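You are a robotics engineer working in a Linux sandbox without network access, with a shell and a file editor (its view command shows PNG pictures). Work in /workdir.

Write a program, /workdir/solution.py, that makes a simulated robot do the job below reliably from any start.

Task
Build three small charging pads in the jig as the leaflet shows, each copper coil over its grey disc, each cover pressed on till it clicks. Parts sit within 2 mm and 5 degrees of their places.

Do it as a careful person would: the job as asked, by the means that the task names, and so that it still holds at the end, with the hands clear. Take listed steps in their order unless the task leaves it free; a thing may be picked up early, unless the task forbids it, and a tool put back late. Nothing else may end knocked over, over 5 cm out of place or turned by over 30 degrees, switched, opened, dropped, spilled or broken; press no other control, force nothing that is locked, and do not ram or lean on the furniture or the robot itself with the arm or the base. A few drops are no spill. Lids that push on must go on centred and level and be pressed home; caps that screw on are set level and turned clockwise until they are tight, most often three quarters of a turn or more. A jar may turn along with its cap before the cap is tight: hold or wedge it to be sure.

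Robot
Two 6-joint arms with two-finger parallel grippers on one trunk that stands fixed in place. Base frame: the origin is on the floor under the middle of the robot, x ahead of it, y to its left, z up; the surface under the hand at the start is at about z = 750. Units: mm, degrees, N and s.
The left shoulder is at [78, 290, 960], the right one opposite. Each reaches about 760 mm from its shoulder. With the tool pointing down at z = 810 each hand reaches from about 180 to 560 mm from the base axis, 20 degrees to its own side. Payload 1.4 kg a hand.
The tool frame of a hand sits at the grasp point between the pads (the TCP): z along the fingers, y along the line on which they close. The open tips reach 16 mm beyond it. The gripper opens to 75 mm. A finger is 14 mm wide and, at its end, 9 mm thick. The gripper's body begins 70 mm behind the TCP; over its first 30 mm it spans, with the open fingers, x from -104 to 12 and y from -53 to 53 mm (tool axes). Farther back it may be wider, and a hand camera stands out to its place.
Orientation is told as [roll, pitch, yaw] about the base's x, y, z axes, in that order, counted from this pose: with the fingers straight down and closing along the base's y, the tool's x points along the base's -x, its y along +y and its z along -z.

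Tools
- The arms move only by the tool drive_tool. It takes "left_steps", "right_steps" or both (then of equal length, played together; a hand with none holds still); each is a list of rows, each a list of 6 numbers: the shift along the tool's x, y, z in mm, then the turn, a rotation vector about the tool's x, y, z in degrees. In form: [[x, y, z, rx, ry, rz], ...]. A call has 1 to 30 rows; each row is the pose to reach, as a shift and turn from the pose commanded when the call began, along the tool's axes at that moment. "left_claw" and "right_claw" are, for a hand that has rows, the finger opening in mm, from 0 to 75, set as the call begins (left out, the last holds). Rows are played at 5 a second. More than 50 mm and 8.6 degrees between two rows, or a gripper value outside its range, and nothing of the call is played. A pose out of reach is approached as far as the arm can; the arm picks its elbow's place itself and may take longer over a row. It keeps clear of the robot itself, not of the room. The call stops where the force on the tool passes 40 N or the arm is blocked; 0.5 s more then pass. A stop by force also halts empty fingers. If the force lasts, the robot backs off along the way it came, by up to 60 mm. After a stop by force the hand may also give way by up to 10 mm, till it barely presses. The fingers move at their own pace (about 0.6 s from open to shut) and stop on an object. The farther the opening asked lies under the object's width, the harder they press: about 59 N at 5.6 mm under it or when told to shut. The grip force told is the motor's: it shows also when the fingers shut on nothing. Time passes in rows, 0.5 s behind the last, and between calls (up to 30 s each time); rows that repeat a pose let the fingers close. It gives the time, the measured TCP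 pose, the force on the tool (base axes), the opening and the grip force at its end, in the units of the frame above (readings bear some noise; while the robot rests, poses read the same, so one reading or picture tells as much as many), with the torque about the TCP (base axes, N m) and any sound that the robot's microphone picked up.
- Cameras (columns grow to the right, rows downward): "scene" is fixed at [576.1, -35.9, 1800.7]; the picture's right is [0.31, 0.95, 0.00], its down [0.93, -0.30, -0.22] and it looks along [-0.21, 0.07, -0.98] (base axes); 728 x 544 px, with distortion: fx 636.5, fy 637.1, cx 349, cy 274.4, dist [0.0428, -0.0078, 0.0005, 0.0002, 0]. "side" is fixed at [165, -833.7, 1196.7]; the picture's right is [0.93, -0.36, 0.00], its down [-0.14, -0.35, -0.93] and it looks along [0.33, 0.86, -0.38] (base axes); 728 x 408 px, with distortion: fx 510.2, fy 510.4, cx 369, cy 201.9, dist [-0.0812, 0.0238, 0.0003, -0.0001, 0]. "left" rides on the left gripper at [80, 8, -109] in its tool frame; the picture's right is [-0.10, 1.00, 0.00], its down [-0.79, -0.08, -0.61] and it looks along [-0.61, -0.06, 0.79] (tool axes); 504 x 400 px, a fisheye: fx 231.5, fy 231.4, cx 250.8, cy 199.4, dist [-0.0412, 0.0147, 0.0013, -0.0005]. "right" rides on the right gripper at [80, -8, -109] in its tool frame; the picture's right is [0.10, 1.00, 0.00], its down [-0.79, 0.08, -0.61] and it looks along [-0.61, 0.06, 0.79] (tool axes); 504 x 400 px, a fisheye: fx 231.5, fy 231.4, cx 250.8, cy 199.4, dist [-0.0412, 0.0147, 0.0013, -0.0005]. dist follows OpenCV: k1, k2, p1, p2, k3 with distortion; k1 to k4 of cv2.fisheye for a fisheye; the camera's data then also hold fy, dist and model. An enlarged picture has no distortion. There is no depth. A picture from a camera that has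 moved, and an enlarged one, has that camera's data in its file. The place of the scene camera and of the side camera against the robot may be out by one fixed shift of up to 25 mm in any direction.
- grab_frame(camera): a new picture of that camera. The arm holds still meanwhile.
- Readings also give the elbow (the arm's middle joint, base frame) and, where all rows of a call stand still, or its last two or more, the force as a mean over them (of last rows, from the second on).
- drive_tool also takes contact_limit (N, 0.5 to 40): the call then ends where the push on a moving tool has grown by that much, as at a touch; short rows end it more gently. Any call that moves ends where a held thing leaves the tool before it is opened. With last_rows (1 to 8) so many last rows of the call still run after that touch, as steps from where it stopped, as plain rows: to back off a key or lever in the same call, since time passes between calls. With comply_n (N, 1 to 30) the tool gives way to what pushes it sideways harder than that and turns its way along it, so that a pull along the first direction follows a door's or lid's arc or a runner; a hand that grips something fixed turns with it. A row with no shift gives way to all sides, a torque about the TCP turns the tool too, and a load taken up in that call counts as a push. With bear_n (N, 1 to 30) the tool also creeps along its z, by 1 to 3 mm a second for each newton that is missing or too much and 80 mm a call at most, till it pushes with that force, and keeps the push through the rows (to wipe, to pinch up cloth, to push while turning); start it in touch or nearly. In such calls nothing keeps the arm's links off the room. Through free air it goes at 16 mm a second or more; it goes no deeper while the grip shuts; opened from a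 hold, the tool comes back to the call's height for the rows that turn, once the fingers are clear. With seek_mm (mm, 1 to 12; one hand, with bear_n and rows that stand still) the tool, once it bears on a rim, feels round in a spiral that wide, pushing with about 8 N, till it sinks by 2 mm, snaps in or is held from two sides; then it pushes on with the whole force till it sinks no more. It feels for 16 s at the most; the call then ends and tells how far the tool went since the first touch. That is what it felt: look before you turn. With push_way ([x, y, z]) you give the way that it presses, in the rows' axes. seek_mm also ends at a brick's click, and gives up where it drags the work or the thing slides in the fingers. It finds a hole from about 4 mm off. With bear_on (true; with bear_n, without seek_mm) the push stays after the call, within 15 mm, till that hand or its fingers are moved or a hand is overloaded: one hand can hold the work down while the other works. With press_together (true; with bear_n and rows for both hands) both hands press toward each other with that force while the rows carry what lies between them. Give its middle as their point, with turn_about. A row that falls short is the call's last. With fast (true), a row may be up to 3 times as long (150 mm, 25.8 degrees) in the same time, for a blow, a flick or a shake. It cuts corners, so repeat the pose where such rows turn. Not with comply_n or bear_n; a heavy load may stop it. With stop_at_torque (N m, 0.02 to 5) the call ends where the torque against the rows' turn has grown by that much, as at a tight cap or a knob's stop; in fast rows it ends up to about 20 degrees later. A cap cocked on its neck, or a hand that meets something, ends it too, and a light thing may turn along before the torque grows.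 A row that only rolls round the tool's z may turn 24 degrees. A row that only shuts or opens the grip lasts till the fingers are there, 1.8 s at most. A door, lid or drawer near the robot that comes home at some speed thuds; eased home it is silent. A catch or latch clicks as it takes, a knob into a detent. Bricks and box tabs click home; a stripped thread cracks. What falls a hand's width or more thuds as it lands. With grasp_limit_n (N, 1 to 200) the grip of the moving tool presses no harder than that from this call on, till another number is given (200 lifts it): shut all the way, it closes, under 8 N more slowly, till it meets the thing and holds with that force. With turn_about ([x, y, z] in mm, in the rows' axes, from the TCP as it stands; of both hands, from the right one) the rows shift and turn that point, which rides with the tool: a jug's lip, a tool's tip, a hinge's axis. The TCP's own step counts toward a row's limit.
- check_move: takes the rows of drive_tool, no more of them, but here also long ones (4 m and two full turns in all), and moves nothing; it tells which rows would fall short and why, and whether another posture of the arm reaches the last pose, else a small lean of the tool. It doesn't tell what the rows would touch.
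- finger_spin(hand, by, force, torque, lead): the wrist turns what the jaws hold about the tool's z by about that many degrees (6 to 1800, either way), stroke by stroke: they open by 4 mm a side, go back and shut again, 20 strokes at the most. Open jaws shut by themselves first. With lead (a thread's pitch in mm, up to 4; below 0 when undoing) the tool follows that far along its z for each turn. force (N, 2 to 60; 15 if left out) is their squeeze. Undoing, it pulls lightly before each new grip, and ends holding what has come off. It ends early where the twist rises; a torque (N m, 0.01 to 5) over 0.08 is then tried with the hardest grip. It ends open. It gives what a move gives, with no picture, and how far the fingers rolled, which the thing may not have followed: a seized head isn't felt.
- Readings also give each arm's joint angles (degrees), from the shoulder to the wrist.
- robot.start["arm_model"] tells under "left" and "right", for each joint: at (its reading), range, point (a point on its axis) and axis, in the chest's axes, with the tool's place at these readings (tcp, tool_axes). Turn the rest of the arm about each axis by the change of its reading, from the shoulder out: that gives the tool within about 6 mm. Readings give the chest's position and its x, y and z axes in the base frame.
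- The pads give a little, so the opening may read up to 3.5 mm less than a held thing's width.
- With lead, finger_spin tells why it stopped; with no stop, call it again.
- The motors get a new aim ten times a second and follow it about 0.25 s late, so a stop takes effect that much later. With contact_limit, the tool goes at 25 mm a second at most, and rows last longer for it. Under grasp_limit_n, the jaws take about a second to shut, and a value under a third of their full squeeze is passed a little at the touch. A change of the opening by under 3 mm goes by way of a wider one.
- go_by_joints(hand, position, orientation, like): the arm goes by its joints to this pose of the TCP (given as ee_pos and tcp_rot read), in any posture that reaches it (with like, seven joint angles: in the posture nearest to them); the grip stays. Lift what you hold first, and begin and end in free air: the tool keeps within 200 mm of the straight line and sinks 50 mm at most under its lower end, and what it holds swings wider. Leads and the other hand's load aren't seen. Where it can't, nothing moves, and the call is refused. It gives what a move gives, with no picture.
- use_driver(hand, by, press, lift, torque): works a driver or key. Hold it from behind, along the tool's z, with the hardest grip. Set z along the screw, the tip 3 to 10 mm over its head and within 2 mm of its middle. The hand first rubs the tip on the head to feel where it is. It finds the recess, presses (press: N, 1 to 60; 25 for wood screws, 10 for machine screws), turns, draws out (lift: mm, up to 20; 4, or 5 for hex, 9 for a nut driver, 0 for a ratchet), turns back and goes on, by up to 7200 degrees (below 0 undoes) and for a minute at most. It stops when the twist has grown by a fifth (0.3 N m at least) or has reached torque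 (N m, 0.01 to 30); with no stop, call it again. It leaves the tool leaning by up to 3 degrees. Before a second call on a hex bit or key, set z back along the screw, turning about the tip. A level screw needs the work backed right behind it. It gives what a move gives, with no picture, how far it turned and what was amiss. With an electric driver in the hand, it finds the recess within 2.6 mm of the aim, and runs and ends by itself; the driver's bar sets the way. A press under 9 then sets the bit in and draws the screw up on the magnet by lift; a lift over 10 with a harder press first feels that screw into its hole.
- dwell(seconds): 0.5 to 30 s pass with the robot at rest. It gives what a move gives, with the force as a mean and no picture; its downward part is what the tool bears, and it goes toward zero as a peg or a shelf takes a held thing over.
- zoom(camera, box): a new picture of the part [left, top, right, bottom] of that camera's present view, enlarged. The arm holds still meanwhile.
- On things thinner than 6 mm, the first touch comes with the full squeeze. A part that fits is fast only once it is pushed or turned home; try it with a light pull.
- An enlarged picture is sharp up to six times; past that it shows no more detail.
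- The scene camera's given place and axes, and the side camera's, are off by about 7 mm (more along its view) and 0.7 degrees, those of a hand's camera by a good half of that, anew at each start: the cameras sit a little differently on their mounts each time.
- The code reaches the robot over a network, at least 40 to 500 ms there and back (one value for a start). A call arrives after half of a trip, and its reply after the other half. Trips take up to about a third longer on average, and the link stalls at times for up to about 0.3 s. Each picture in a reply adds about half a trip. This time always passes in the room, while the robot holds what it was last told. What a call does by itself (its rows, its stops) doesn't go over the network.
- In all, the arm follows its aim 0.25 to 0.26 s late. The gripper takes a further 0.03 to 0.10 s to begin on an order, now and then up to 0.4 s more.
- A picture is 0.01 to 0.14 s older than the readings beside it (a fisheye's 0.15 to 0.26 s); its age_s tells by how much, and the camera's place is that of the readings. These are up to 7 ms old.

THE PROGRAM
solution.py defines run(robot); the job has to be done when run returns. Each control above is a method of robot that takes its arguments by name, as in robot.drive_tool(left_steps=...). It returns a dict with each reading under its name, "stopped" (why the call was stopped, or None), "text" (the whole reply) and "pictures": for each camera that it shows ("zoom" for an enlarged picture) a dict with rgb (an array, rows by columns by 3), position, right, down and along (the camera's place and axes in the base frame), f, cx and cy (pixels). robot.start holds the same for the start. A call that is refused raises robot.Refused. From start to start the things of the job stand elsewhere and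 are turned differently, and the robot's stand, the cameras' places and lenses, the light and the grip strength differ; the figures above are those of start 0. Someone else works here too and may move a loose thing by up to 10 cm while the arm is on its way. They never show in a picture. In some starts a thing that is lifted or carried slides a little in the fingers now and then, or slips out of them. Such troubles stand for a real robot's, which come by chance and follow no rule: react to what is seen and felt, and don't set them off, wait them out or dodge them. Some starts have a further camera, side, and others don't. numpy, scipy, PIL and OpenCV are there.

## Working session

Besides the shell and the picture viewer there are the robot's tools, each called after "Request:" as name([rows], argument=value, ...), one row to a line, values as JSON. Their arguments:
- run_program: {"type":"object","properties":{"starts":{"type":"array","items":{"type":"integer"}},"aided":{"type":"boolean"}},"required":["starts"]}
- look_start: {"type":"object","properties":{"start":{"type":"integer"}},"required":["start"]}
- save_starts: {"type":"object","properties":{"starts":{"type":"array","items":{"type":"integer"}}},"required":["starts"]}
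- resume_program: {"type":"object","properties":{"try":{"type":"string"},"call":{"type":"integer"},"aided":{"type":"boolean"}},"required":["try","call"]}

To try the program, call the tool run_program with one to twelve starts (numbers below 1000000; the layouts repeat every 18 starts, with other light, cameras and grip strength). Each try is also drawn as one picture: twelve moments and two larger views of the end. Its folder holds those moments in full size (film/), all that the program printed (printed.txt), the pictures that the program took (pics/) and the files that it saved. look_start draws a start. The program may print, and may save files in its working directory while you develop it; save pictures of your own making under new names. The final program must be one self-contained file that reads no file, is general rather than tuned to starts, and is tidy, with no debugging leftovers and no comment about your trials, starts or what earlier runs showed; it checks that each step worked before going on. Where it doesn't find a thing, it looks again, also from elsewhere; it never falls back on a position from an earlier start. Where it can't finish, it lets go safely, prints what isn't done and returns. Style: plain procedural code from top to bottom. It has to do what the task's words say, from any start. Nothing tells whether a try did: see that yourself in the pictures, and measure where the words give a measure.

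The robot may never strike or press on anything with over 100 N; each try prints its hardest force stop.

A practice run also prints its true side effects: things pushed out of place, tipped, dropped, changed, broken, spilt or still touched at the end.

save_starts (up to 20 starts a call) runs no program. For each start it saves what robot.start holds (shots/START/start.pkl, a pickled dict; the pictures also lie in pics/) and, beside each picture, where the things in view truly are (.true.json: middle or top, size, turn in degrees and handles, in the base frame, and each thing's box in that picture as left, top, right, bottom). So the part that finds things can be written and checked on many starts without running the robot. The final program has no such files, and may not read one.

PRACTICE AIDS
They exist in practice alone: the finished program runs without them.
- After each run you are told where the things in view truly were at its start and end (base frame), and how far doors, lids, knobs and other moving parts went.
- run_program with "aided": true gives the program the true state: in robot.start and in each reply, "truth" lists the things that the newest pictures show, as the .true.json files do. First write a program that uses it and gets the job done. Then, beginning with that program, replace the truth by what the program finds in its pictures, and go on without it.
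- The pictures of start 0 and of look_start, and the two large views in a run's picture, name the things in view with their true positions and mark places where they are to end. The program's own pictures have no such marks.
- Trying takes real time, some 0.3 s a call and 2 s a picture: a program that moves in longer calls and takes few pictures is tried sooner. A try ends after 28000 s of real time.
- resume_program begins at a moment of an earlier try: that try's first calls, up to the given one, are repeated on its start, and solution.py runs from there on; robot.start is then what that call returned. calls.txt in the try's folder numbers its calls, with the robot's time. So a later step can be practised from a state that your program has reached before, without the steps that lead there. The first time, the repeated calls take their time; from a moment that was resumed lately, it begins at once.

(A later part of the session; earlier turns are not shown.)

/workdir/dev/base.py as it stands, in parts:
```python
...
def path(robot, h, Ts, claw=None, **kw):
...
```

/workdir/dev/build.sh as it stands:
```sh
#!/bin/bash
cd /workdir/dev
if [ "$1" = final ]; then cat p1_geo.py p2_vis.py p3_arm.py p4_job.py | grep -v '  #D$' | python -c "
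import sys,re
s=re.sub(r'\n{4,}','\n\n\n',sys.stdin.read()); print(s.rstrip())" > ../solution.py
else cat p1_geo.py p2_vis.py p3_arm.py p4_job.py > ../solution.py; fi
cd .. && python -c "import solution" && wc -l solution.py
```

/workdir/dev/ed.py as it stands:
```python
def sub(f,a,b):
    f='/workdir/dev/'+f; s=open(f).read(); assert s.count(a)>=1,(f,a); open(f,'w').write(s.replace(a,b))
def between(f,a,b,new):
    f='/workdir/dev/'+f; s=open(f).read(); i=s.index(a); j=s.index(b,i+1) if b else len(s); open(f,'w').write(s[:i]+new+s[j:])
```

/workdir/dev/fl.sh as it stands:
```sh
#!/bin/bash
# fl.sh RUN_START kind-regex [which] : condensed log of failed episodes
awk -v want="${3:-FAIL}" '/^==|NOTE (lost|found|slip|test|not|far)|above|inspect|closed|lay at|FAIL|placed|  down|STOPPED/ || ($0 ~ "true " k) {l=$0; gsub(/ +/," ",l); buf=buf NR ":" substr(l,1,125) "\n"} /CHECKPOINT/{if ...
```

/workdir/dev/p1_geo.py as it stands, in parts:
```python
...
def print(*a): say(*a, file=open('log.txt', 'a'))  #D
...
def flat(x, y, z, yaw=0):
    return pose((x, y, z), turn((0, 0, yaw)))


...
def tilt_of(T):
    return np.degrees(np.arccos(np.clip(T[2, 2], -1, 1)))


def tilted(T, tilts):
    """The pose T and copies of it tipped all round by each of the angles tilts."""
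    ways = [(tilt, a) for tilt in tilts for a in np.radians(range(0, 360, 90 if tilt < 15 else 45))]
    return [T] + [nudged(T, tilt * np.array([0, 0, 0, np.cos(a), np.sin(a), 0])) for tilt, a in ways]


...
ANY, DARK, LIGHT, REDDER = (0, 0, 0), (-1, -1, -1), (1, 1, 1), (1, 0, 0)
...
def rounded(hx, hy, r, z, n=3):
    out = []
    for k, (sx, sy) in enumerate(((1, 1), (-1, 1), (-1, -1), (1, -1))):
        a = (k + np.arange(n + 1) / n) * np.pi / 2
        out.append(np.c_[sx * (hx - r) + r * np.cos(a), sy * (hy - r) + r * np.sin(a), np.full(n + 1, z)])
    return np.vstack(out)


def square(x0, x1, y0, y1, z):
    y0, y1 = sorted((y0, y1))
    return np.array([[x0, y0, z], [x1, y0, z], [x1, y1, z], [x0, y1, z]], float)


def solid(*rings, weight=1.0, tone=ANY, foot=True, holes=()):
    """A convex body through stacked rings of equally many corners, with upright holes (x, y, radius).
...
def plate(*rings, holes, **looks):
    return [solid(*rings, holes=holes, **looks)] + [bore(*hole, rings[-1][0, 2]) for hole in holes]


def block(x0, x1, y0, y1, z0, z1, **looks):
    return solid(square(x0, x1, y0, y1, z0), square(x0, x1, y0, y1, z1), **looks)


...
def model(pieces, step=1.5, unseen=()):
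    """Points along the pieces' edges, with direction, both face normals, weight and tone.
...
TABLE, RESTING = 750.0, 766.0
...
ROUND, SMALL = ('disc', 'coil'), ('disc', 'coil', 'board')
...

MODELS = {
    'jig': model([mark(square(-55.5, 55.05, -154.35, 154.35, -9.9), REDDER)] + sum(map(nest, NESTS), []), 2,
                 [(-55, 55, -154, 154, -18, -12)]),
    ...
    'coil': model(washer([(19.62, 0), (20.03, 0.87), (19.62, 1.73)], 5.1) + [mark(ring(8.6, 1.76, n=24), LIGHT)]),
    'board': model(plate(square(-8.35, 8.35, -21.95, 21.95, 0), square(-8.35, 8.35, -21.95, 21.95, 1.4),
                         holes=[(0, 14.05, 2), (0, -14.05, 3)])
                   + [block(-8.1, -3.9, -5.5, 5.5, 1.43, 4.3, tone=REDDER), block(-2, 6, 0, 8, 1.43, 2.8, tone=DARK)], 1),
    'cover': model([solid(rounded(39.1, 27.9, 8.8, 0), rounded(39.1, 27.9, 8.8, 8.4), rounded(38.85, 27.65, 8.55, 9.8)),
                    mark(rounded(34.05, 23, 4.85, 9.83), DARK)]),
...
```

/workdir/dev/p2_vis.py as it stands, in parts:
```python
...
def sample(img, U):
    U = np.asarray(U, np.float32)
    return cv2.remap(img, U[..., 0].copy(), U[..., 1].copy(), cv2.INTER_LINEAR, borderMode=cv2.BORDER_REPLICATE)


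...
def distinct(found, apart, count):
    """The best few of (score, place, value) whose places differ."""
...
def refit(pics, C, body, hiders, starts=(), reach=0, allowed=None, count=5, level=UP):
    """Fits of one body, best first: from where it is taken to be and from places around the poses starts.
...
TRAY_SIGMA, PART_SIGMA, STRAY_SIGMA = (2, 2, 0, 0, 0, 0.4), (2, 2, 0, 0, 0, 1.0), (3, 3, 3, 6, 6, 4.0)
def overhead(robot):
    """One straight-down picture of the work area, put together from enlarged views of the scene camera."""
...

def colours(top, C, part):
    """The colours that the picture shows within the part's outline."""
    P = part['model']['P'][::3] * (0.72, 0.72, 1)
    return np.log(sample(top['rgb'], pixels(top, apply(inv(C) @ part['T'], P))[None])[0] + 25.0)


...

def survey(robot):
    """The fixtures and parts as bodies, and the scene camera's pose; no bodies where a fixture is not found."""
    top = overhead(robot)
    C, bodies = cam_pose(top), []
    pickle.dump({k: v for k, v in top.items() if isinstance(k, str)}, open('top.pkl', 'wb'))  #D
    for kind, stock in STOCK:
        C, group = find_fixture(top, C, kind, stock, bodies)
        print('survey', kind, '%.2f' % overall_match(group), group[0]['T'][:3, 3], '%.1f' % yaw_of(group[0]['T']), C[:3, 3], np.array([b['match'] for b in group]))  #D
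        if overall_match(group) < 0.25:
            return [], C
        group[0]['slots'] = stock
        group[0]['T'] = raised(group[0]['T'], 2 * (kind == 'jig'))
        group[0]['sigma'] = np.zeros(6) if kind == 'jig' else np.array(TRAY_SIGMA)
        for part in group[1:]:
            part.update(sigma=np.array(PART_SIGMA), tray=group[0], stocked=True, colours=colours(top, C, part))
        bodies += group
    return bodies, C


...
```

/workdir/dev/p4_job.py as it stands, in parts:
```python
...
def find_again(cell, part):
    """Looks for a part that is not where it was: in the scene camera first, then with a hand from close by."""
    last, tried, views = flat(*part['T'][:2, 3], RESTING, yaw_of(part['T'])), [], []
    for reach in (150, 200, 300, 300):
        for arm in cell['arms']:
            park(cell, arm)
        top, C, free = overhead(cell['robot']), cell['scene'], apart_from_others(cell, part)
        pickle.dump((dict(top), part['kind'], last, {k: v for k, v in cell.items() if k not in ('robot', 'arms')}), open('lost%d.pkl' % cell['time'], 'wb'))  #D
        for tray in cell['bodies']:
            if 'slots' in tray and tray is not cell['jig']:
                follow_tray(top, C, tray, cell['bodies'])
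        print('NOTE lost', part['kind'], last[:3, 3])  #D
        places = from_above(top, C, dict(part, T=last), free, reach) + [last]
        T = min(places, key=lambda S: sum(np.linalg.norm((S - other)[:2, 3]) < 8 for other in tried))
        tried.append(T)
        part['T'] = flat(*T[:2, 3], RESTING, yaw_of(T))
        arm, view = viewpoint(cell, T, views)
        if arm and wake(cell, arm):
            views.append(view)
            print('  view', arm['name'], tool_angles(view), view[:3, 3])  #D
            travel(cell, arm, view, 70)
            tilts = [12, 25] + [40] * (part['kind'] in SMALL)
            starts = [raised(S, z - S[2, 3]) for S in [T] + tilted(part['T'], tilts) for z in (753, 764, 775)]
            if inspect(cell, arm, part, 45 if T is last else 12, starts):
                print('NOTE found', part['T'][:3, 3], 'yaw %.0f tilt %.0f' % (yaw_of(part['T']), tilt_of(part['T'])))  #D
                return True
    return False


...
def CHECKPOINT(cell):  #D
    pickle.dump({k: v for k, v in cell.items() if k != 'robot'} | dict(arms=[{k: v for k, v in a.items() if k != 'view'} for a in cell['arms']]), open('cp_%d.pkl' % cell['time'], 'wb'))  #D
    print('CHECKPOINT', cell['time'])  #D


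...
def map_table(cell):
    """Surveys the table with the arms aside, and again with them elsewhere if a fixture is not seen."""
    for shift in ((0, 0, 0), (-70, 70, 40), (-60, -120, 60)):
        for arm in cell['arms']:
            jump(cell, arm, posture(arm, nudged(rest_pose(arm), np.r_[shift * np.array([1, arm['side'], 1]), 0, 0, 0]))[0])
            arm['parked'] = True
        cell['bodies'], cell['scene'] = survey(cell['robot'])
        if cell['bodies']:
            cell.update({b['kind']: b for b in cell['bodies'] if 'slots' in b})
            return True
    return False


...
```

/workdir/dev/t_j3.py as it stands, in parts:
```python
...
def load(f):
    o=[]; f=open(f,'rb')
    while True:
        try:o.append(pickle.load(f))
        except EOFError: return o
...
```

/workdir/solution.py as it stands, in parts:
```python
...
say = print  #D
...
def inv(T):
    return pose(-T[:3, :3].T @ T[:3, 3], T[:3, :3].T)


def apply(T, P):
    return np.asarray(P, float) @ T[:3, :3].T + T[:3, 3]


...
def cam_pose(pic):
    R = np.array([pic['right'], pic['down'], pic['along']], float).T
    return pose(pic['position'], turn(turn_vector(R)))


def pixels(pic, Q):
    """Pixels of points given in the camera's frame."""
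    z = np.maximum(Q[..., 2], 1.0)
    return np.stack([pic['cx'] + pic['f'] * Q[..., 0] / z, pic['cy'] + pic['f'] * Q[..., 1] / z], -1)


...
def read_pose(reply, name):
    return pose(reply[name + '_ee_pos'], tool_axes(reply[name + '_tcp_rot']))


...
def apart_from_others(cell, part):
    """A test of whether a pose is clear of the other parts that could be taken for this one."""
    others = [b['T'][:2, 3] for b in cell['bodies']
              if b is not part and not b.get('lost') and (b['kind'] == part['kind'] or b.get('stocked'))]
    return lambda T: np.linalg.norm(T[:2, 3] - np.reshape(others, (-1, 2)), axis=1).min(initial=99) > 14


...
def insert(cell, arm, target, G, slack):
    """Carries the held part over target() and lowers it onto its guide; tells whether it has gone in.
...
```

View /workdir/a.png

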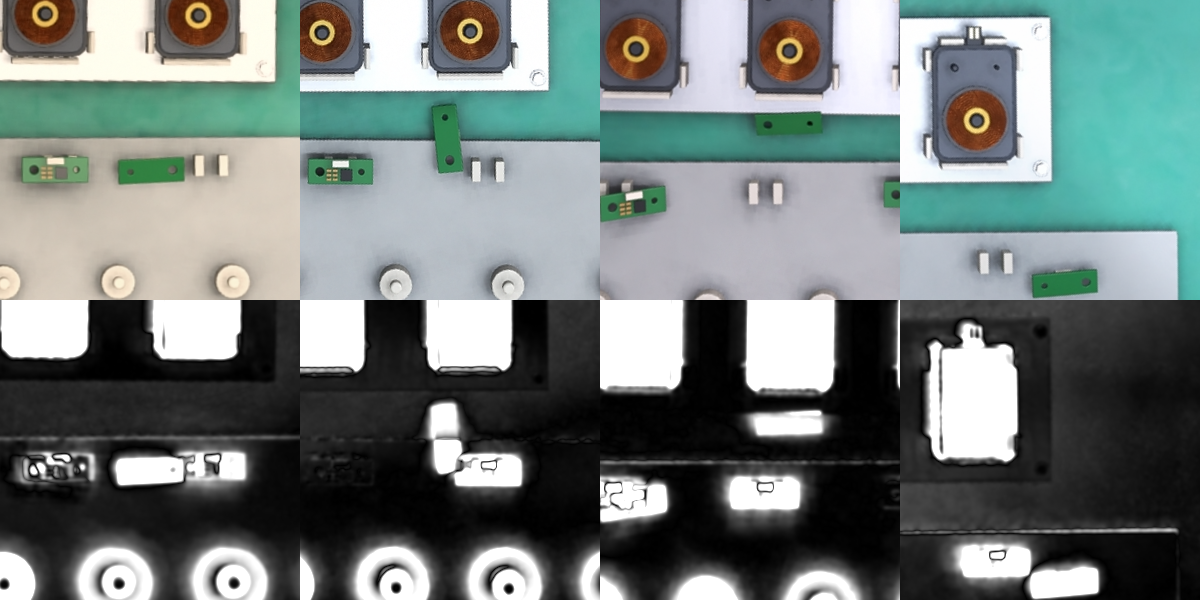

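```bash
cd /workdir; python - <<'E'
import pickle,cv2,numpy as np,glob,sys
sys.path.insert(0,'/workdir')
from solution import *
from PIL import Image,ImageDraw
S=pickle.load(open('shots/0/start.pkl','rb'))
say(S['arm_model']['left']['range'])
pic=S['pictures']['side']; im=pic['rgb']
T=read_pose(S,'right'); C=cam_pose(pic)
P=apply(T,[(0,0,0),(80,-8,-109),(-104,-53,-70),(12,-53,-70),(-104,53,-70),(12,53,-70)])
U=pixels(pic,apply(inv(C),P))
u0,v0=(U[0]-(70,110)).astype(int); z=6
crop=cv2.resize(im[v0:v0+130,u0:u0+140],None,fx=z,fy=z,interpolation=cv2.INTER_CUBIC)
for u in U: cv2.circle(crop,tuple(((u-(u0,v0)+.5)*z).astype(int)),4,(255,0,0),-1)
Image.fromarray(crop).save('a.png'); say(np.linalg.norm(P[1]-C[:3,3])/pic['f']/z)
E
dev/fl.sh 029_start59 copper | sed -n '/true copper coil .350/,+0p;' ; sed -n 1335,1385p runs/029_start59/log.txt | grep -v "move\|servo\|look\|tray" | cut -c1-130
```

```text
[[-148.0, 173.0], [-88.0, 118.0], [0.0, 0.0], [2.0, 175.0], [-88.0, 88.0], [2.0, 178.0], [-118.0, 118.0]]
0.23523683982826696
1381: true copper coil [350, -159, 776] yaw -103 tilt 10
  closed 42.9
      true circuit board [464, -145, 794] yaw -90.0 tilt 1
  grip vs plan [-0.75 -0.02  0.4   1.22  0.41 -0.13] width 42.9 tips 2.30
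NOTE test drop [ 386.65 -144.59  812.84]
NOTE lost board [ 386.65 -144.59  766.  ]
  above [('0.57 0.97', [391.0, -146.0], 7), ('0.37 0.39', [313.0, -63.0], 12)]
  view right [ 0.   -0.   25.01] [ 353.87 -167.45  816.  ]
      true circuit board [396, -157, 775] yaw -91.0 tilt 8
  inspect [0.55 0.52 0.52 0.52 0.52 0.52 0.43 0.42 0.33 0.33 0.33] [-0.57  0.63  6.05 -0.02  7.51  0.03]
NOTE found [ 389.97 -145.13  772.05] yaw -1 tilt 8
== board [ 389.97 -145.13  772.05] to [ 324.46 -149.24] right (0, 0, 0, -2.2) 8 2251.0
  feel True
  closed 44.1
      true circuit board [396, -160, 775] yaw -92.0 tilt 7
  grip vs plan [ 0.16  0.02  0.73 -0.55 -0.78 -0.19] width 43.9 tips 1.76
      true copper coil [350, -159, 776] yaw -103.0 tilt 10
      true ferrite disc [367, -160, 773] yaw -100.0 tilt 0
      true circuit board [332, -161, 821] yaw -90.0 tilt 1
      true post cap [325, 395, 757] yaw -90.0 tilt 0
```

View /workdir/a.png

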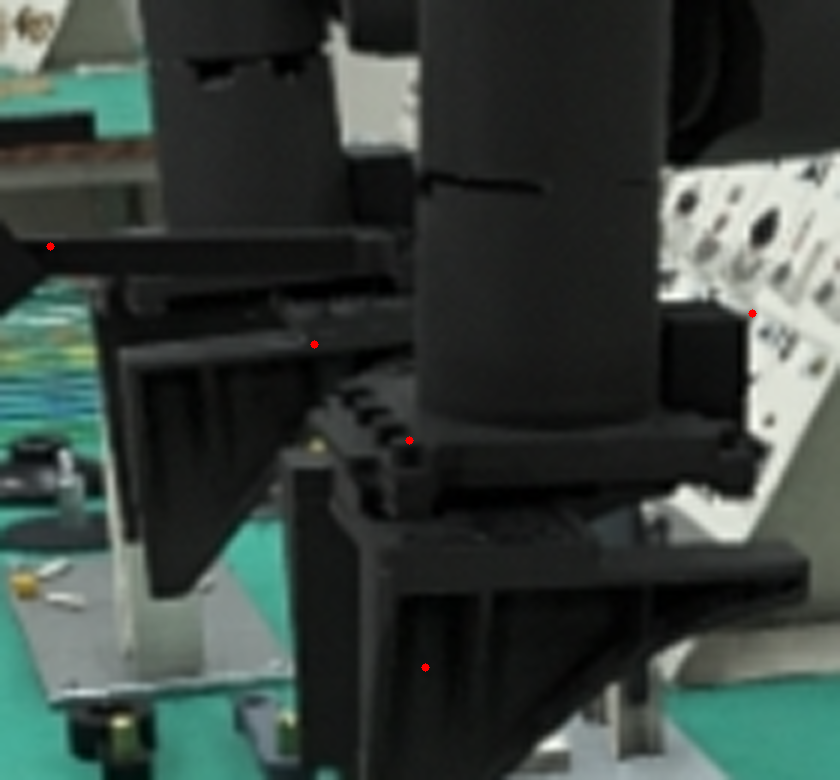

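```bash
cd /workdir; for s in 62 61 59 57; do echo "## $s"; dev/fl.sh 029_start$s circuit | grep -v "true circuit board \[[0-9]*, [-0-9]*, \(7[89]\|8\)[0-9]*\]" | grep "true\|found\|== \|closed" | sed 's/true circuit board/T/; s/NOTE //; s/ to \[[^]]*\]//; s/^[0-9]*://' | cut -c1-75 | tr '\n' ';' | cut -c1-1500; echo; done
```

```text
## 62
== board [534 137 766. ] left (10, 0, 0, -2.2) 15 2058;found [476 142 752] yaw -9 tilt 33;== board [476 142 752] left (25, 0, -4, -2.2) 97 2101;== lay board [471 140 748] tilt 51 yaw -7 left (45, 0, 4, -2.2) 244 2155;== lay board [472 144 748] tilt 52 yaw -10 left (45, 0, 4, -2.2) 264 2173;== lay board [472 142 748] tilt 50 yaw -12 left (50, 0, 0, -2.2) 237 2192;found [466 147 765] yaw -21 tilt 41;== board [466 147 765] left (30, 0, 0, -2.2) 44 2225; closed 0.0;== lay board [465 146 763] tilt 56 yaw -25 left (50, 0, -4, -2.2) 225 2269;== board [466 147 762] left (35, 0, 4, -2.2) 127 2325;== lay board [465 148 761 ] tilt 58 yaw -23 left (45, 0, -4, -2.2) 242 2379;== lay board [466 147 762] tilt 54 yaw -21 left (40, 0, -4, -2.2) 235 2439;== lay board [465 148 763] tilt 56 yaw -22 left (65, 0, -4, -2.2) 237 2495;found [468 146 763] yaw -31 tilt 39;== board [468 146 763] left (35, 0, -4, -2.2) 77 2578; closed 0.1;

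## 61
== board [ 516 -117 766. ] right (10, 0, 0, -2.2) 16 1879;found [542 -70 758] yaw 20 tilt 12;== board [542 -70 758] right (30, 0, 0, -2.2) 48 1921; closed 43; T [496, -39, 759] yaw 25 tilt 156;found [ 460 -106 752] yaw 17 tilt 41;== board [ 460 -106 752] right (35, 0, -4, -2.2) 124 2034;found [ 450 -111 766] yaw 23 tilt 45;== board [ 450 -111 766] right (35, 0, 4, -2.2) 62 2086; closed 0.2;== board [ 453 -111 764 ] right (25, 0, 4, -2.2) 60 2145; closed 0.0;== board [ 452 -111 767] right (35, 0, 4, -2.2) 59 2190; closed 0.0;== board [ 453 -111 763] right (30, 0, 0, -2.2) 58 2224; closed 44;found [358 -37 770] yaw 0 tilt 22;== board [358 -37 770] right (0, 0, 0, -2.2) 15 2346;== board [354 -32 768] right (5, 0, 4, -2.2) 30 2372; closed 0.3;== board [351 -33 768] right (-10, 0, 4, -2.2) 41 2408;found [ 383 -267 751] yaw -88 tilt 22;== lay board [ 383 -267 751] tilt 22 yaw -88 right (10, 180, 0, -2.2) 328 2;found [ 383 -267 750] yaw -88 tilt 21;== lay board [ 383 -267 750] tilt 21 yaw -88 right (10, 180, 0, -2.2) 327 2;== board [514 83 766. ] left (10, 0, 0, -2.2) 15 2565; closed 43; T [506, 89, 764] yaw -89 tilt 98;found [499 -39 756] yaw 113 tilt 25;== lay board [499 -39 756] tilt 25 yaw 113 right (0, -90, 0, -2.2) 20 2681; closed 16; T [547, -65, 757] yaw -30 tilt 167;== board [548 -68 757] right (15, 0, 0, -2.2) 36 2738; closed 42; T [381, 89, 776] yaw -91 tilt 179; T [381, 89, 774] yaw -91 tilt 179; T [381, 89, 773] yaw -90 tilt 167;== board [383 87 774] left (0, 0, 0, -2.2

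## 59
== board [455 66 766. ] left (5, 0, 0, -2.2) 13 1341;found [469 114 759] yaw 6 tilt 12;== board [469 114 759] left (20, 0, 0, -2.2) 29 1387; closed 43; T [379, 102, 756] yaw 77 tilt 165;found [394 48 762] yaw 4 tilt 35;== board [394 48 762] left (35, 0, 4, -2.2) 45 1448; closed 0.1;== lay board [392 52 763] tilt 45 yaw 6 left (40, 0, -4, -2.2) 156 1482;== lay board [390 52 763] tilt 53 yaw 7 left (50, 0, -4, -2.2) 177 1542;== lay board [391 52 763] tilt 48 yaw 9 left (40, 0, -4, -2.2) 191 1597;== lay board [390 52 764] tilt 52 yaw 11 right (45, 0, -4, -2.2) 193 1604;== lay board [390 51 763] tilt 54 yaw 7 left (50, 0, -4, -2.2) 197 1675;== lay board [391 52 763] tilt 52 yaw 9 left (65, 0, -4, -2.2) 200 1746;found [399 41 752] yaw 5 tilt 42;== lay board [399 41 752] tilt 42 yaw 5 right (35, 0, -4, -2.2) 92 1830;found [401 44 750] yaw -0 tilt 31;== board [401 44 750] left (30, 0, -4, -2.2) 73 1893;== board [401 43 749] left (25, 0, -4, -2.2) 81 1919;== board [ 456 -133 766. ] right (0, 0, 0, -2.2) 4 2172; closed 42; T [396, -157, 775] yaw -91 tilt 8;found [ 389 -145 772] yaw -1 tilt 8;== board [ 389 -145 772] right (0, 0, 0, -2.2) 8 2251; closed 44; T [396, -160, 775] yaw -92 tilt 7; T [331, -160, 778] yaw -90 tilt 1; T [331, -160, 777] yaw -90 tilt 10;== board [ 324 -149 773] right (0, 0, 0, -2.2) 9 2313; closed 43; T [331, -159, 778] yaw -90 tilt 0; T [331, -159, 777] yaw -90 tilt 10;== board [ 324 -148 773] right (0, 0, 0, -2.2) 9 2381; closed 43; T [331, -160, 778] yaw -90 

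## 57
== board [497 41 766. ] left (20, 0, 0, -2.2) 25 1412; closed 43; T [468, 39, 755] yaw -87 tilt 158;found [435 53 764] yaw -9 tilt 34;== board [435 53 764] left (35, 0, 0, -2.2) 43 1481; closed 44;found [437 57 762] yaw -6 tilt 33;== board [437 57 762] left (35, 0, 4, -2.2) 46 1592; closed 0.0;== board [437 58 761] left (30, 0, 4, -2.2) 56 1645; closed 0.0; T [471, 29, 751] yaw -90 tilt 167;== board [437 58 760] left (35, 0, 0, -2.2) 52 1685; closed 44;found [427 56 775] yaw -4 tilt 44;== lay board [427 56 775] tilt 44 yaw -4 left (45, 0, 0, -2.2) 51 1748; closed 0.0;== lay board [428 55 774 ] tilt 47 yaw -0 left (50, 0, 0, -2.2) 66 1780; closed 0.0;== board [432 55 770] left (35, 0, -4, -2.2) 48 1817; closed 43;found [437 52 762] yaw -7 tilt 36;== board [437 52 762] left (35, 0, 0, -2.2) 47 1897; closed 0.1;== lay board [434 55 762] tilt 47 yaw -1 left (45, 0, -4, -2.2) 167 1929;== lay board [434 56 763] tilt 48 yaw 5 left (50, 0, -4, -2.2) 190 1988;== lay board [434 56 764] tilt 45 yaw 8 left (60, 0, -4, -2.2) 198 2048;
```

```bash
cd /workdir/dev; cat t_lost.py t_joint.py | head -50; python - <<'E'
from ed import *
f='p1_geo.py'
between(f,"    'board': model(plate(","    'cover': model([solid(rounded(39.1","""    'board': model(BARE_BOARD + [block(-8.1, -3.9, -5.5, 5.5, 1.43, 4.3, tone=REDDER), block(-2, 6, 0, 8, 1.43, 2.8, tone=DARK)], 1),
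    'overturned board': model(BARE_BOARD + [block(3.9, 8.1, -5.5, 5.5, -2.9, -0.03, weight=0.3)], 1),
""")
sub(f,"MODELS = {\n","""BARE_BOARD = plate(*(square(-8.35, 8.35, -21.95, 21.95, z) for z in (0, 1.4)), holes=[(0, 14.05, 2), (0, -14.05, 3)])
MODELS = {
""")
f='p2_vis.py'
between(f,"def colours(top, C, part):","def survey(robot):",'''def colours(pic, C, T, P):
    """The colours that the picture shows at the points P of a thing at T."""
    return np.log(sample(pic['rgb'], pixels(pic, apply(inv(C) @ T, P))[None])[0] + 25.0)


def inner_colours(pic, C, kind, T):
    return colours(pic, C, T, MODELS[kind]['P'][::3] * (0.72, 0.72, 1))


def likeness(pic, C, part, T):
    """How well the colours within the part's outline at T suit those it had on its tray, from 0 to 1."""
    return np.exp(-(np.median(np.abs(inner_colours(pic, C, part['kind'], T) - part['colours']), axis=0).max() / 0.6) ** 2)


def is_overturned(part):
    return part['model'] is not MODELS[part['kind']]


def refit_part(pics, C, part, *search):
    """Fits of a loose part as refit gives them. A board may show its back, which is plain where its face is not."""
    if part['kind'] != 'board':
        return refit(pics, C, part, *search)
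    middle, fits = list(itertools.product(range(-5, 6), range(-8, 9), [1.4])), []
    for side in ('board', 'overturned board'):
        for b in refit(pics, C, dict(part, model=MODELS[side]), *search):
            shades = colours(pics[0], C, b['T'], middle)
            b['plain'] = np.ptp(np.percentile(shades, (8, 92), axis=0), axis=0).max()  #D
            if (np.ptp(np.percentile(shades, (8, 92), axis=0), axis=0).max() < 0.3) == is_overturned(b):
                fits.append(b)
    return sorted(fits, key=lambda b: -b['score'])


def from_above(top, first, C, part, allowed, reach):
    """Places at any turn, within reach of where the part last was, that show its shape and colour, best first.

    Except on its tray's own places, the picture there must differ from the first one.
    """
    yaws, tilts = ([0], [25, 42]) if part['kind'] in ROUND else (range(0, 360, 8), [])
    starts = [S for yaw in yaws for S in tilted(flat(*part['T'][:2, 3], TABLE + 12, yaw), tilts)]
    slots = np.array([(part['tray']['T'] @ slot)[:2, 3] for kind, slot in part['tray']['slots'] if kind == part['kind']])

    def likely(T):
        now, before = (inner_colours(pic, C, part['kind'], T) for pic in (top, first))
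        changed = np.median(np.abs(now - before).max(1)) > 0.12 or np.linalg.norm(slots - T[:2, 3], axis=1).min() < 14
        return changed and allowed(T) and likeness(top, C, part, T) > 0.3

    fits = refit_part([top], C, dict(part, sigma=np.array(STRAY_SIGMA)), [], starts, reach, likely, 16)
    found = [(b['score'] * likeness(top, C, part, b['T']), b['T'][:2, 3], b['T']) for b in fits]
    print('  above', [('%.2f %.2f' % (b['score'], likeness(top, C, part, b['T'])) + ' back' * is_overturned(b) + ' p%.2f' % b.get('plain', 0), b['T'][:2, 3].round().tolist(), round(tilt_of(b['T']))) for b in distinct([(f[0], f[1], b) for f, b in zip(found, fits)], 20, 4)])  #D
    return distinct([f for f in found if f[0] > 0.2], 20, 3)


''')
sub(f,"def survey(robot):\n    \"\"\"The fixtures and parts as bodies, and the scene camera's pose; no bodies where a fixture is not found.\"\"\"\n    top = overhead(robot)\n","def survey(top):\n    \"\"\"The fixtures and parts as bodies, and the scene camera's pose; no bodies where a fixture is not found.\"\"\"\n")
sub(f,"colours=colours(top, C, part))","colours=inner_colours(top, C, part['kind'], part['T']))")
f='p4_job.py'
sub(f,"        cell['bodies'], cell['scene'] = survey(cell['robot'])\n","        cell['first view'] = overhead(cell['robot'])\n        cell['bodies'], cell['scene'] = survey(cell['first view'])\n")
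sub(f,"from_above(top, C, dict(part, T=last), free, reach)","from_above(top, cell['first view'], C, dict(part, T=last), free, reach)")
sub(f,"if k not in ('robot', 'arms')}), open('lost","if k not in ('robot', 'arms', 'first view')}), open('lost")
sub(f,"for k, v in cell.items() if k != 'robot'}","for k, v in cell.items() if k not in ('robot', 'first view')}")
E
./build.sh; cat > t_lost.py <<'E'
import sys,glob,os
sys.path.insert(0,'/workdir')
import solution
from solution import *
solution.print=lambda *a: say(*a,end=' ')
for d in sys.argv[2:]:
    first=pickle.load(open(d+'/top.pkl','rb')); before=None
    for f in sorted(glob.glob(d+'/lost*.pkl'),key=lambda f:int(f.split('lost')[-1][:-4])):
        top,kind,last,cell=pickle.load(open(f,'rb'))
        if kind not in sys.argv[1] or before is not None and np.allclose(before,last): continue
        before=last
        for b in cell['bodies']: b['model']=MODELS[b['kind']]
        part=min([b for b in cell['bodies'] if b['kind']==kind and b.get('lost')],key=lambda b:np.linalg.norm((b['T']-last)[:2,3]))
        t=time.time(); say(d[-2:],os.path.basename(f)[4:-4],kind,last[:2,3].round(),end='')
        from_above(top,first,cell['scene'],dict(part,T=last),apart_from_others(cell,part),150); say('%.0fs'%(time.time()-t))
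E
export OMP_NUM_THREADS=1; (python t_lost.py board ../runs/029_start5[4-9] > /tmp/o1 &  python t_lost.py board ../runs/029_start6* > /tmp/o2; wait); cat /tmp/o1 /tmp/o2 | sed "s/\.0//g; s/[',]//g; s/  */ /g; s/above//" | cut -c1-135
```

```text
import sys
sys.path.insert(0,'/workdir')
import solution
from solution import *
from PIL import Image
solution.print=say
for f in sys.argv[1:]:
    top,kind,T,cell=pickle.load(open(f,'rb'))
    Image.fromarray(top['rgb']).save('/workdir/a.png')
    say(kind,T[:3,3],yaw_of(T))
import sys,glob
sys.path.insert(0,'/workdir')
from solution import *
def load_look(run,n):
    L=pickle.load(open(f'/workdir/runs/{run}/look{n:03d}.pkl','rb'))
    pics=[dict(v['pic'],rgb=cv2.imdecode(v['jpg'],1)) for v in L['views']]
    rest=iter([FINGER_BULKS[1],FINGER_BULKS[-1],PALM])
    return pics,L['C'],[dict(b,model=MODELS[b['model']] if b['model'] else next(rest),kind=b['model']) for b in L['bodies']]
if __name__=='__main__':
  rng=np.random.default_rng(0); R=[]
  for run in sys.argv[1:]:
    L={int(l.split()[1]):l for l in open(f'/workdir/runs/{run}/log.txt') if l.startswith('  look')}
    for n,l in L.items():
        if n>190 or float(l.split()[3])>0.47 and n%8: continue
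        pics,C,bodies=load_look(run,n)
        if len(pics)<2: continue
        def scene(K): return [dict(b,T=K@inv(C)@b['T']) if b.get('held') else b for b in bodies]
        sp=np.repeat([5,1.2],3)
        K,B=max([fit(pics[:1],K,sp,scene(K),(8,5,3,1.5,1)) for K in likely_cameras(pics[0],C,bodies,2)+[C]],key=lambda f:overall_match(f[1]))
        o=[overall_match(B)]
        for w in ((5,3,2,1.5,1),(3,2,1.5,1),(1.5,1.5,1,1)):
            K2,B2=fit(pics,K,sp,scene(K),w,B); o.append(overall_match(B2))
        R.append(o)
        if np.ptp(o[1:])>0.03: say(run,n,l.split()[3],np.array(o))
  R=np.array(R); say(len(R),R.mean(0))
1745 solution.py
54 1840 board [404. -21.]  [(0.46 0.89 p0.77 [404 -20] 2) (0.29 0.76 p0.76 [396 78] 7)] 11s
54 2036 board [398. 76.]  [(0.60 0.85 p0.97 [395 79] 5) (0.26 0.77 p0.77 [396 -14] 7)] 13s
54 2196 board [ 434. -123.]  [(0.45 0.56 p1.11 [435 -120] 7) (0.26 0.86 p0.76 [396 -14] 7) (0.26 0.81 p0.80 [396 -110] 2)] 8s
55 1252 board [460. -1.]  [(0.48 0.96 p13 [484 4] 3) (0.33 0.61 back p0.21 [402 83] 2) (0.24 0.75 p0.42 [397 -119] 2) (0.24 0.68 p0.36 
55 1397 board [446. -91.]  [(0.58 0.93 p1.47 [449 -90] 6) (0.30 0.51 p0.98 [380 -15] 9)] 6s
55 1529 board [508. 103.]  [(0.47 0.95 p19 [498 110] 14) (0.32 0.51 p0.98 [380 -14] 10) (0.25 0.54 p0.80 [518 110] 5)] 6s
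56 1141 board [439. 12.]  [(0.67 0.93 p1.15 [440 13] 1)] 5s
56 1277 board [467. -91.]  [(0.49 0.95 p19 [464 -90] 6)] 5s
56 1349 board [465. -88.]  [(0.39 0.88 p1.23 [460 -99] 10) (0.24 0.66 p0.65 [376 -6] 5)] 7s
56 1496 board [503. 123.]  [(0.52 10 p1.38 [502 123] 1) (0.30 0.58 p15 [374 -5] 10) (0.26 0.32 p0.71 [508 19] 1)] 8s
57 1463 board [429. 48.]  [(0.45 0.80 back p03 [451 55] 19) (0.29 0.72 back p0.14 [369 -28] 3) (0.28 0.76 back p0.29 [362 -52] 1) (0.22
57 1536 board [395. 38.]  [(0.45 0.79 back p03 [451 55] 19) (0.32 0.72 back p06 [362 -42] 3) (0.29 0.72 back p0.14 [369 -28] 3) (0.32 0
57 1730 board [431. 45.]  [(0.38 0.84 back p0.15 [453 45] 2) (0.28 0.75 back p0.12 [369 -28] 1) (0.23 0.64 back p0.12 [370 72] 1) (0.20
57 1868 board [423. 39.]  [(0.38 0.83 back p0.16 [453 45] 2) (0.32 0.72 back p05 [362 -42] 3) (0.29 0.72 back p0.13 [369 -28] 3) (0.21 
57 2134 board [497. -60.]  [(0.53 0.97 p1.32 [505 -49] 14) (0.38 0.87 back p0.16 [453 45] 2) (0.32 0.58 back p05 [362 -42] 3) (0.29 0.5
57 2261 board [488. -15.]  [(0.48 0.98 p1.28 [486 -14] 1) (0.34 0.65 p0.76 [486 -43] 9) (0.32 0.34 p0.86 [486 13] 9)] 4s
57 2466 board [494. 147.]  [(0.58 10 p1.17 [494 147] 2) (0.37 0.51 p0.65 [486 134] 8)] 4s
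58 1229 board [416. -2.]  [(0.51 0.99 p0.46 [418 -4] 3) (0.30 0.69 p0.39 [405 -90] 1) (0.44 0.42 back p02 [418 60] 5)] 5s
58 1513 board [419. -98.]  [(0.50 10 p0.46 [419 -98] 3) (0.28 0.71 p0.45 [405 -106] 1) (0.32 0.59 back p0.12 [405 17] 0) (0.24 0.74 bac
58 1629 board [414. 100.]  [(0.26 0.86 p0.69 [418 -3] 0) (0.32 0.65 back p0.12 [405 17] 0) (0.26 0.77 p0.61 [418 98] 1) (0.23 0.63 p0.8
59 1370 board [455. 66.]  [(0.45 0.84 back p03 [469 113] 9) (0.32 0.53 back p05 [323 -51] 2) (0.33 0.47 back p06 [321 50] 2) (0.24 0.48
59 1429 board [375. 80.]  [(0.43 0.78 back p02 [370 112] 14) (0.32 0.50 back p0.26 [323 -55] 2) (0.33 0.46 back p05 [321 50] 1) (0.32 0
59 1809 board [392. 55.]  [(0.43 0.79 back p02 [370 112] 14) (0.28 0.57 back p0.21 [336 -69] 0) (0.33 0.46 back p05 [321 50] 1) (0.31 0
59 1861 board [400. 41.]  [(0.43 0.79 back p02 [370 112] 14) (0.32 0.48 back p04 [323 -51] 2) (0.33 0.46 back p05 [321 50] 1) (0.32 0.4
59 2049 board [462. -38.]  [(0.53 0.99 p1.23 [461 -36] 2) (0.43 0.82 back p02 [370 112] 14) (0.33 0.51 back p05 [322 50] 2) (0.32 0.53 
59 2226 board [ 387. -145.]  [(0.57 0.97 p1.42 [391 -146] 7) (0.37 0.39 p0.97 [313 -63] 12)] 7s
60 1349 board [422. 57.]  [(0.52 0.82 back p03 [461 44] 5) (0.33 0.68 back p06 [350 -44] 3) (0.29 0.65 back p0.26 [364 -62] 1) (0.29 0.
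60 1541 board [484. -32.]  [(0.60 10 p1.22 [485 -32] 1) (0.52 0.85 back p04 [461 44] 5) (0.25 0.62 p11 [341 -157] 3) (0.25 0.63 p11 [34
60 1705 board [ 346. -141.]  [(0.59 0.82 p1.28 [345 -143] 6) (0.35 0.45 p15 [340 -55] 9) (0.30 0.41 p0.99 [340 -28] 9)] 7s
61 1740 board [481. -45.]  [(0.51 0.99 p1.23 [476 -45] 3) (0.47 0.91 back p02 [541 -70] 10) (0.31 0.54 p0.72 [501 80] 13) (0.24 0.56 p0
61 1898 board [ 517. -118.]  [(0.46 0.90 back p03 [541 -70] 10) (0.26 0.67 p0.68 [374 -101] 6) (0.27 0.63 p12 [372 -126] 6) (0.24 0.48 
61 1965 board [483. -50.]  [(0.59 0.37 back p02 [497 -42] 5) (0.27 0.64 p10 [372 -126] 5) (0.24 0.67 p12 [371 -97] 6) (0.29 0.49 p0.73 
61 2054 board [ 460. -106.]  [(0.59 0.37 back p02 [497 -42] 5) (0.27 0.65 p10 [372 -127] 6) (0.24 0.67 p14 [371 -97] 7)] 4s
61 2274 board [415. -38.]  [(0.59 0.38 back p02 [497 -42] 5) (0.28 0.64 p10 [372 -126] 5) (0.26 0.66 p0.65 [374 -101] 5) (0.24 0.42 p0.
61 2429 board [352. -33.]  [(0.59 0.37 back p02 [496 -42] 5) (0.27 0.64 p10 [372 -126] 5) (0.26 0.66 p0.65 [374 -101] 6) (0.24 0.47 p0.
61 2536 board [ 384. -268.]  [(0.28 0.64 p10 [372 -126] 5)] 4s
61 2629 board [492. 85.]  [(0.59 0.48 back p02 [496 -42] 4) (0.43 0.56 p1.13 [502 86] 13) (0.33 0.53 back p06 [382 86] 2) (0.29 0.56 ba
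62 1797 board [472. 45.]  [(0.48 0.99 p1.14 [497 41] 1) (0.36 0.84 back p05 [549 127] 4) (0.25 0.41 p0.97 [388 134] 2) (0.25 0.33 p0.74
62 1951 board [518. -67.]  [(0.59 0.59 p0.59 [504 -66] 13) (0.32 0.34 p15 [387 36] 11)] 5s
62 2086 board [534. 138.]  [(0.35 0.84 back p05 [548 127] 3) (0.30 0.57 p15 [387 35] 10) (0.25 0.64 p0.55 [414 33] 2) (0.24 0.56 p14 [3
62 2209 board [473. 142.]  [(0.35 0.83 back p08 [548 127] 3) (0.29 0.60 p13 [387 62] 11) (0.30 0.57 p15 [387 35] 10) (0.25 0.64 p0.55 [
62 2561 board [467. 150.]  [(0.35 0.84 back p06 [548 127] 2) (0.30 0.57 p15 [387 35] 10) (0.25 0.65 p0.54 [414 33] 2) (0.20 0.61 p14 [3
63 1452 board [457. -72.]  [(0.48 0.97 p0.91 [456 -59] 5) (0.32 0.88 p0.86 [388 39] 9) (0.35 0.78 p0.83 [389 -75] 10) (0.32 0.80 p0.90 
63 1591 board [492. -23.]  [(0.49 0.97 p0.67 [490 -20] 0) (0.34 0.86 p0.86 [388 35] 9) (0.33 0.84 p0.85 [388 -62] 9) (0.32 0.80 p0.89 [
63 1724 board [401. 39.]  [(0.35 0.75 p0.84 [389 -74] 10) (0.31 0.79 p0.86 [388 22] 9) (0.23 0.58 p1.11 [402 38] 2)] 4s
63 2313 board [ 341. -176.]  [(0.62 10 p0.95 [336 -179] 6) (0.31 0.88 p0.83 [389 -61] 9) (0.32 0.86 p0.91 [389 -163] 9)] 5s
64 1421 board [331. -2.]  [(0.60 0.82 p13 [333 -2] 2) (0.27 0.47 p1.10 [320 12] 8)] 4s
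64 1502 board [462. -84.]  [(0.56 10 p1.56 [463 -85] 1) (0.28 0.62 p0.68 [323 11] 8) (0.24 0.46 p1.12 [321 -16] 6)] 7s
64 1661 board [405. 106.]  [(0.51 0.89 back p07 [437 111] 3) (0.28 0.70 p0.64 [348 14] 7) (0.28 0.71 p16 [321 11] 8) (0.24 0.51 p1.12 [
65 1732 board [381. 46.]  [(0.44 0.86 p0.80 [381 28] 5) (0.34 0.77 p0.90 [404 172] 7) (0.26 0.75 p0.86 [404 -21] 6) (0.28 0.67 p0.73 [4
65 1988 board [483. 90.]  [(0.55 10 p0.69 [485 87] 1) (0.30 0.80 p10 [405 174] 2) (0.29 0.79 p0.90 [404 62] 1) (0.27 0.73 p0.89 [404 -3
65 2149 board [349. 168.]  [(0.49 0.60 p1.31 [348 172] 7) (0.30 0.80 p12 [405 172] 5) (0.29 0.82 p0.89 [404 62] 1)] 6s
```

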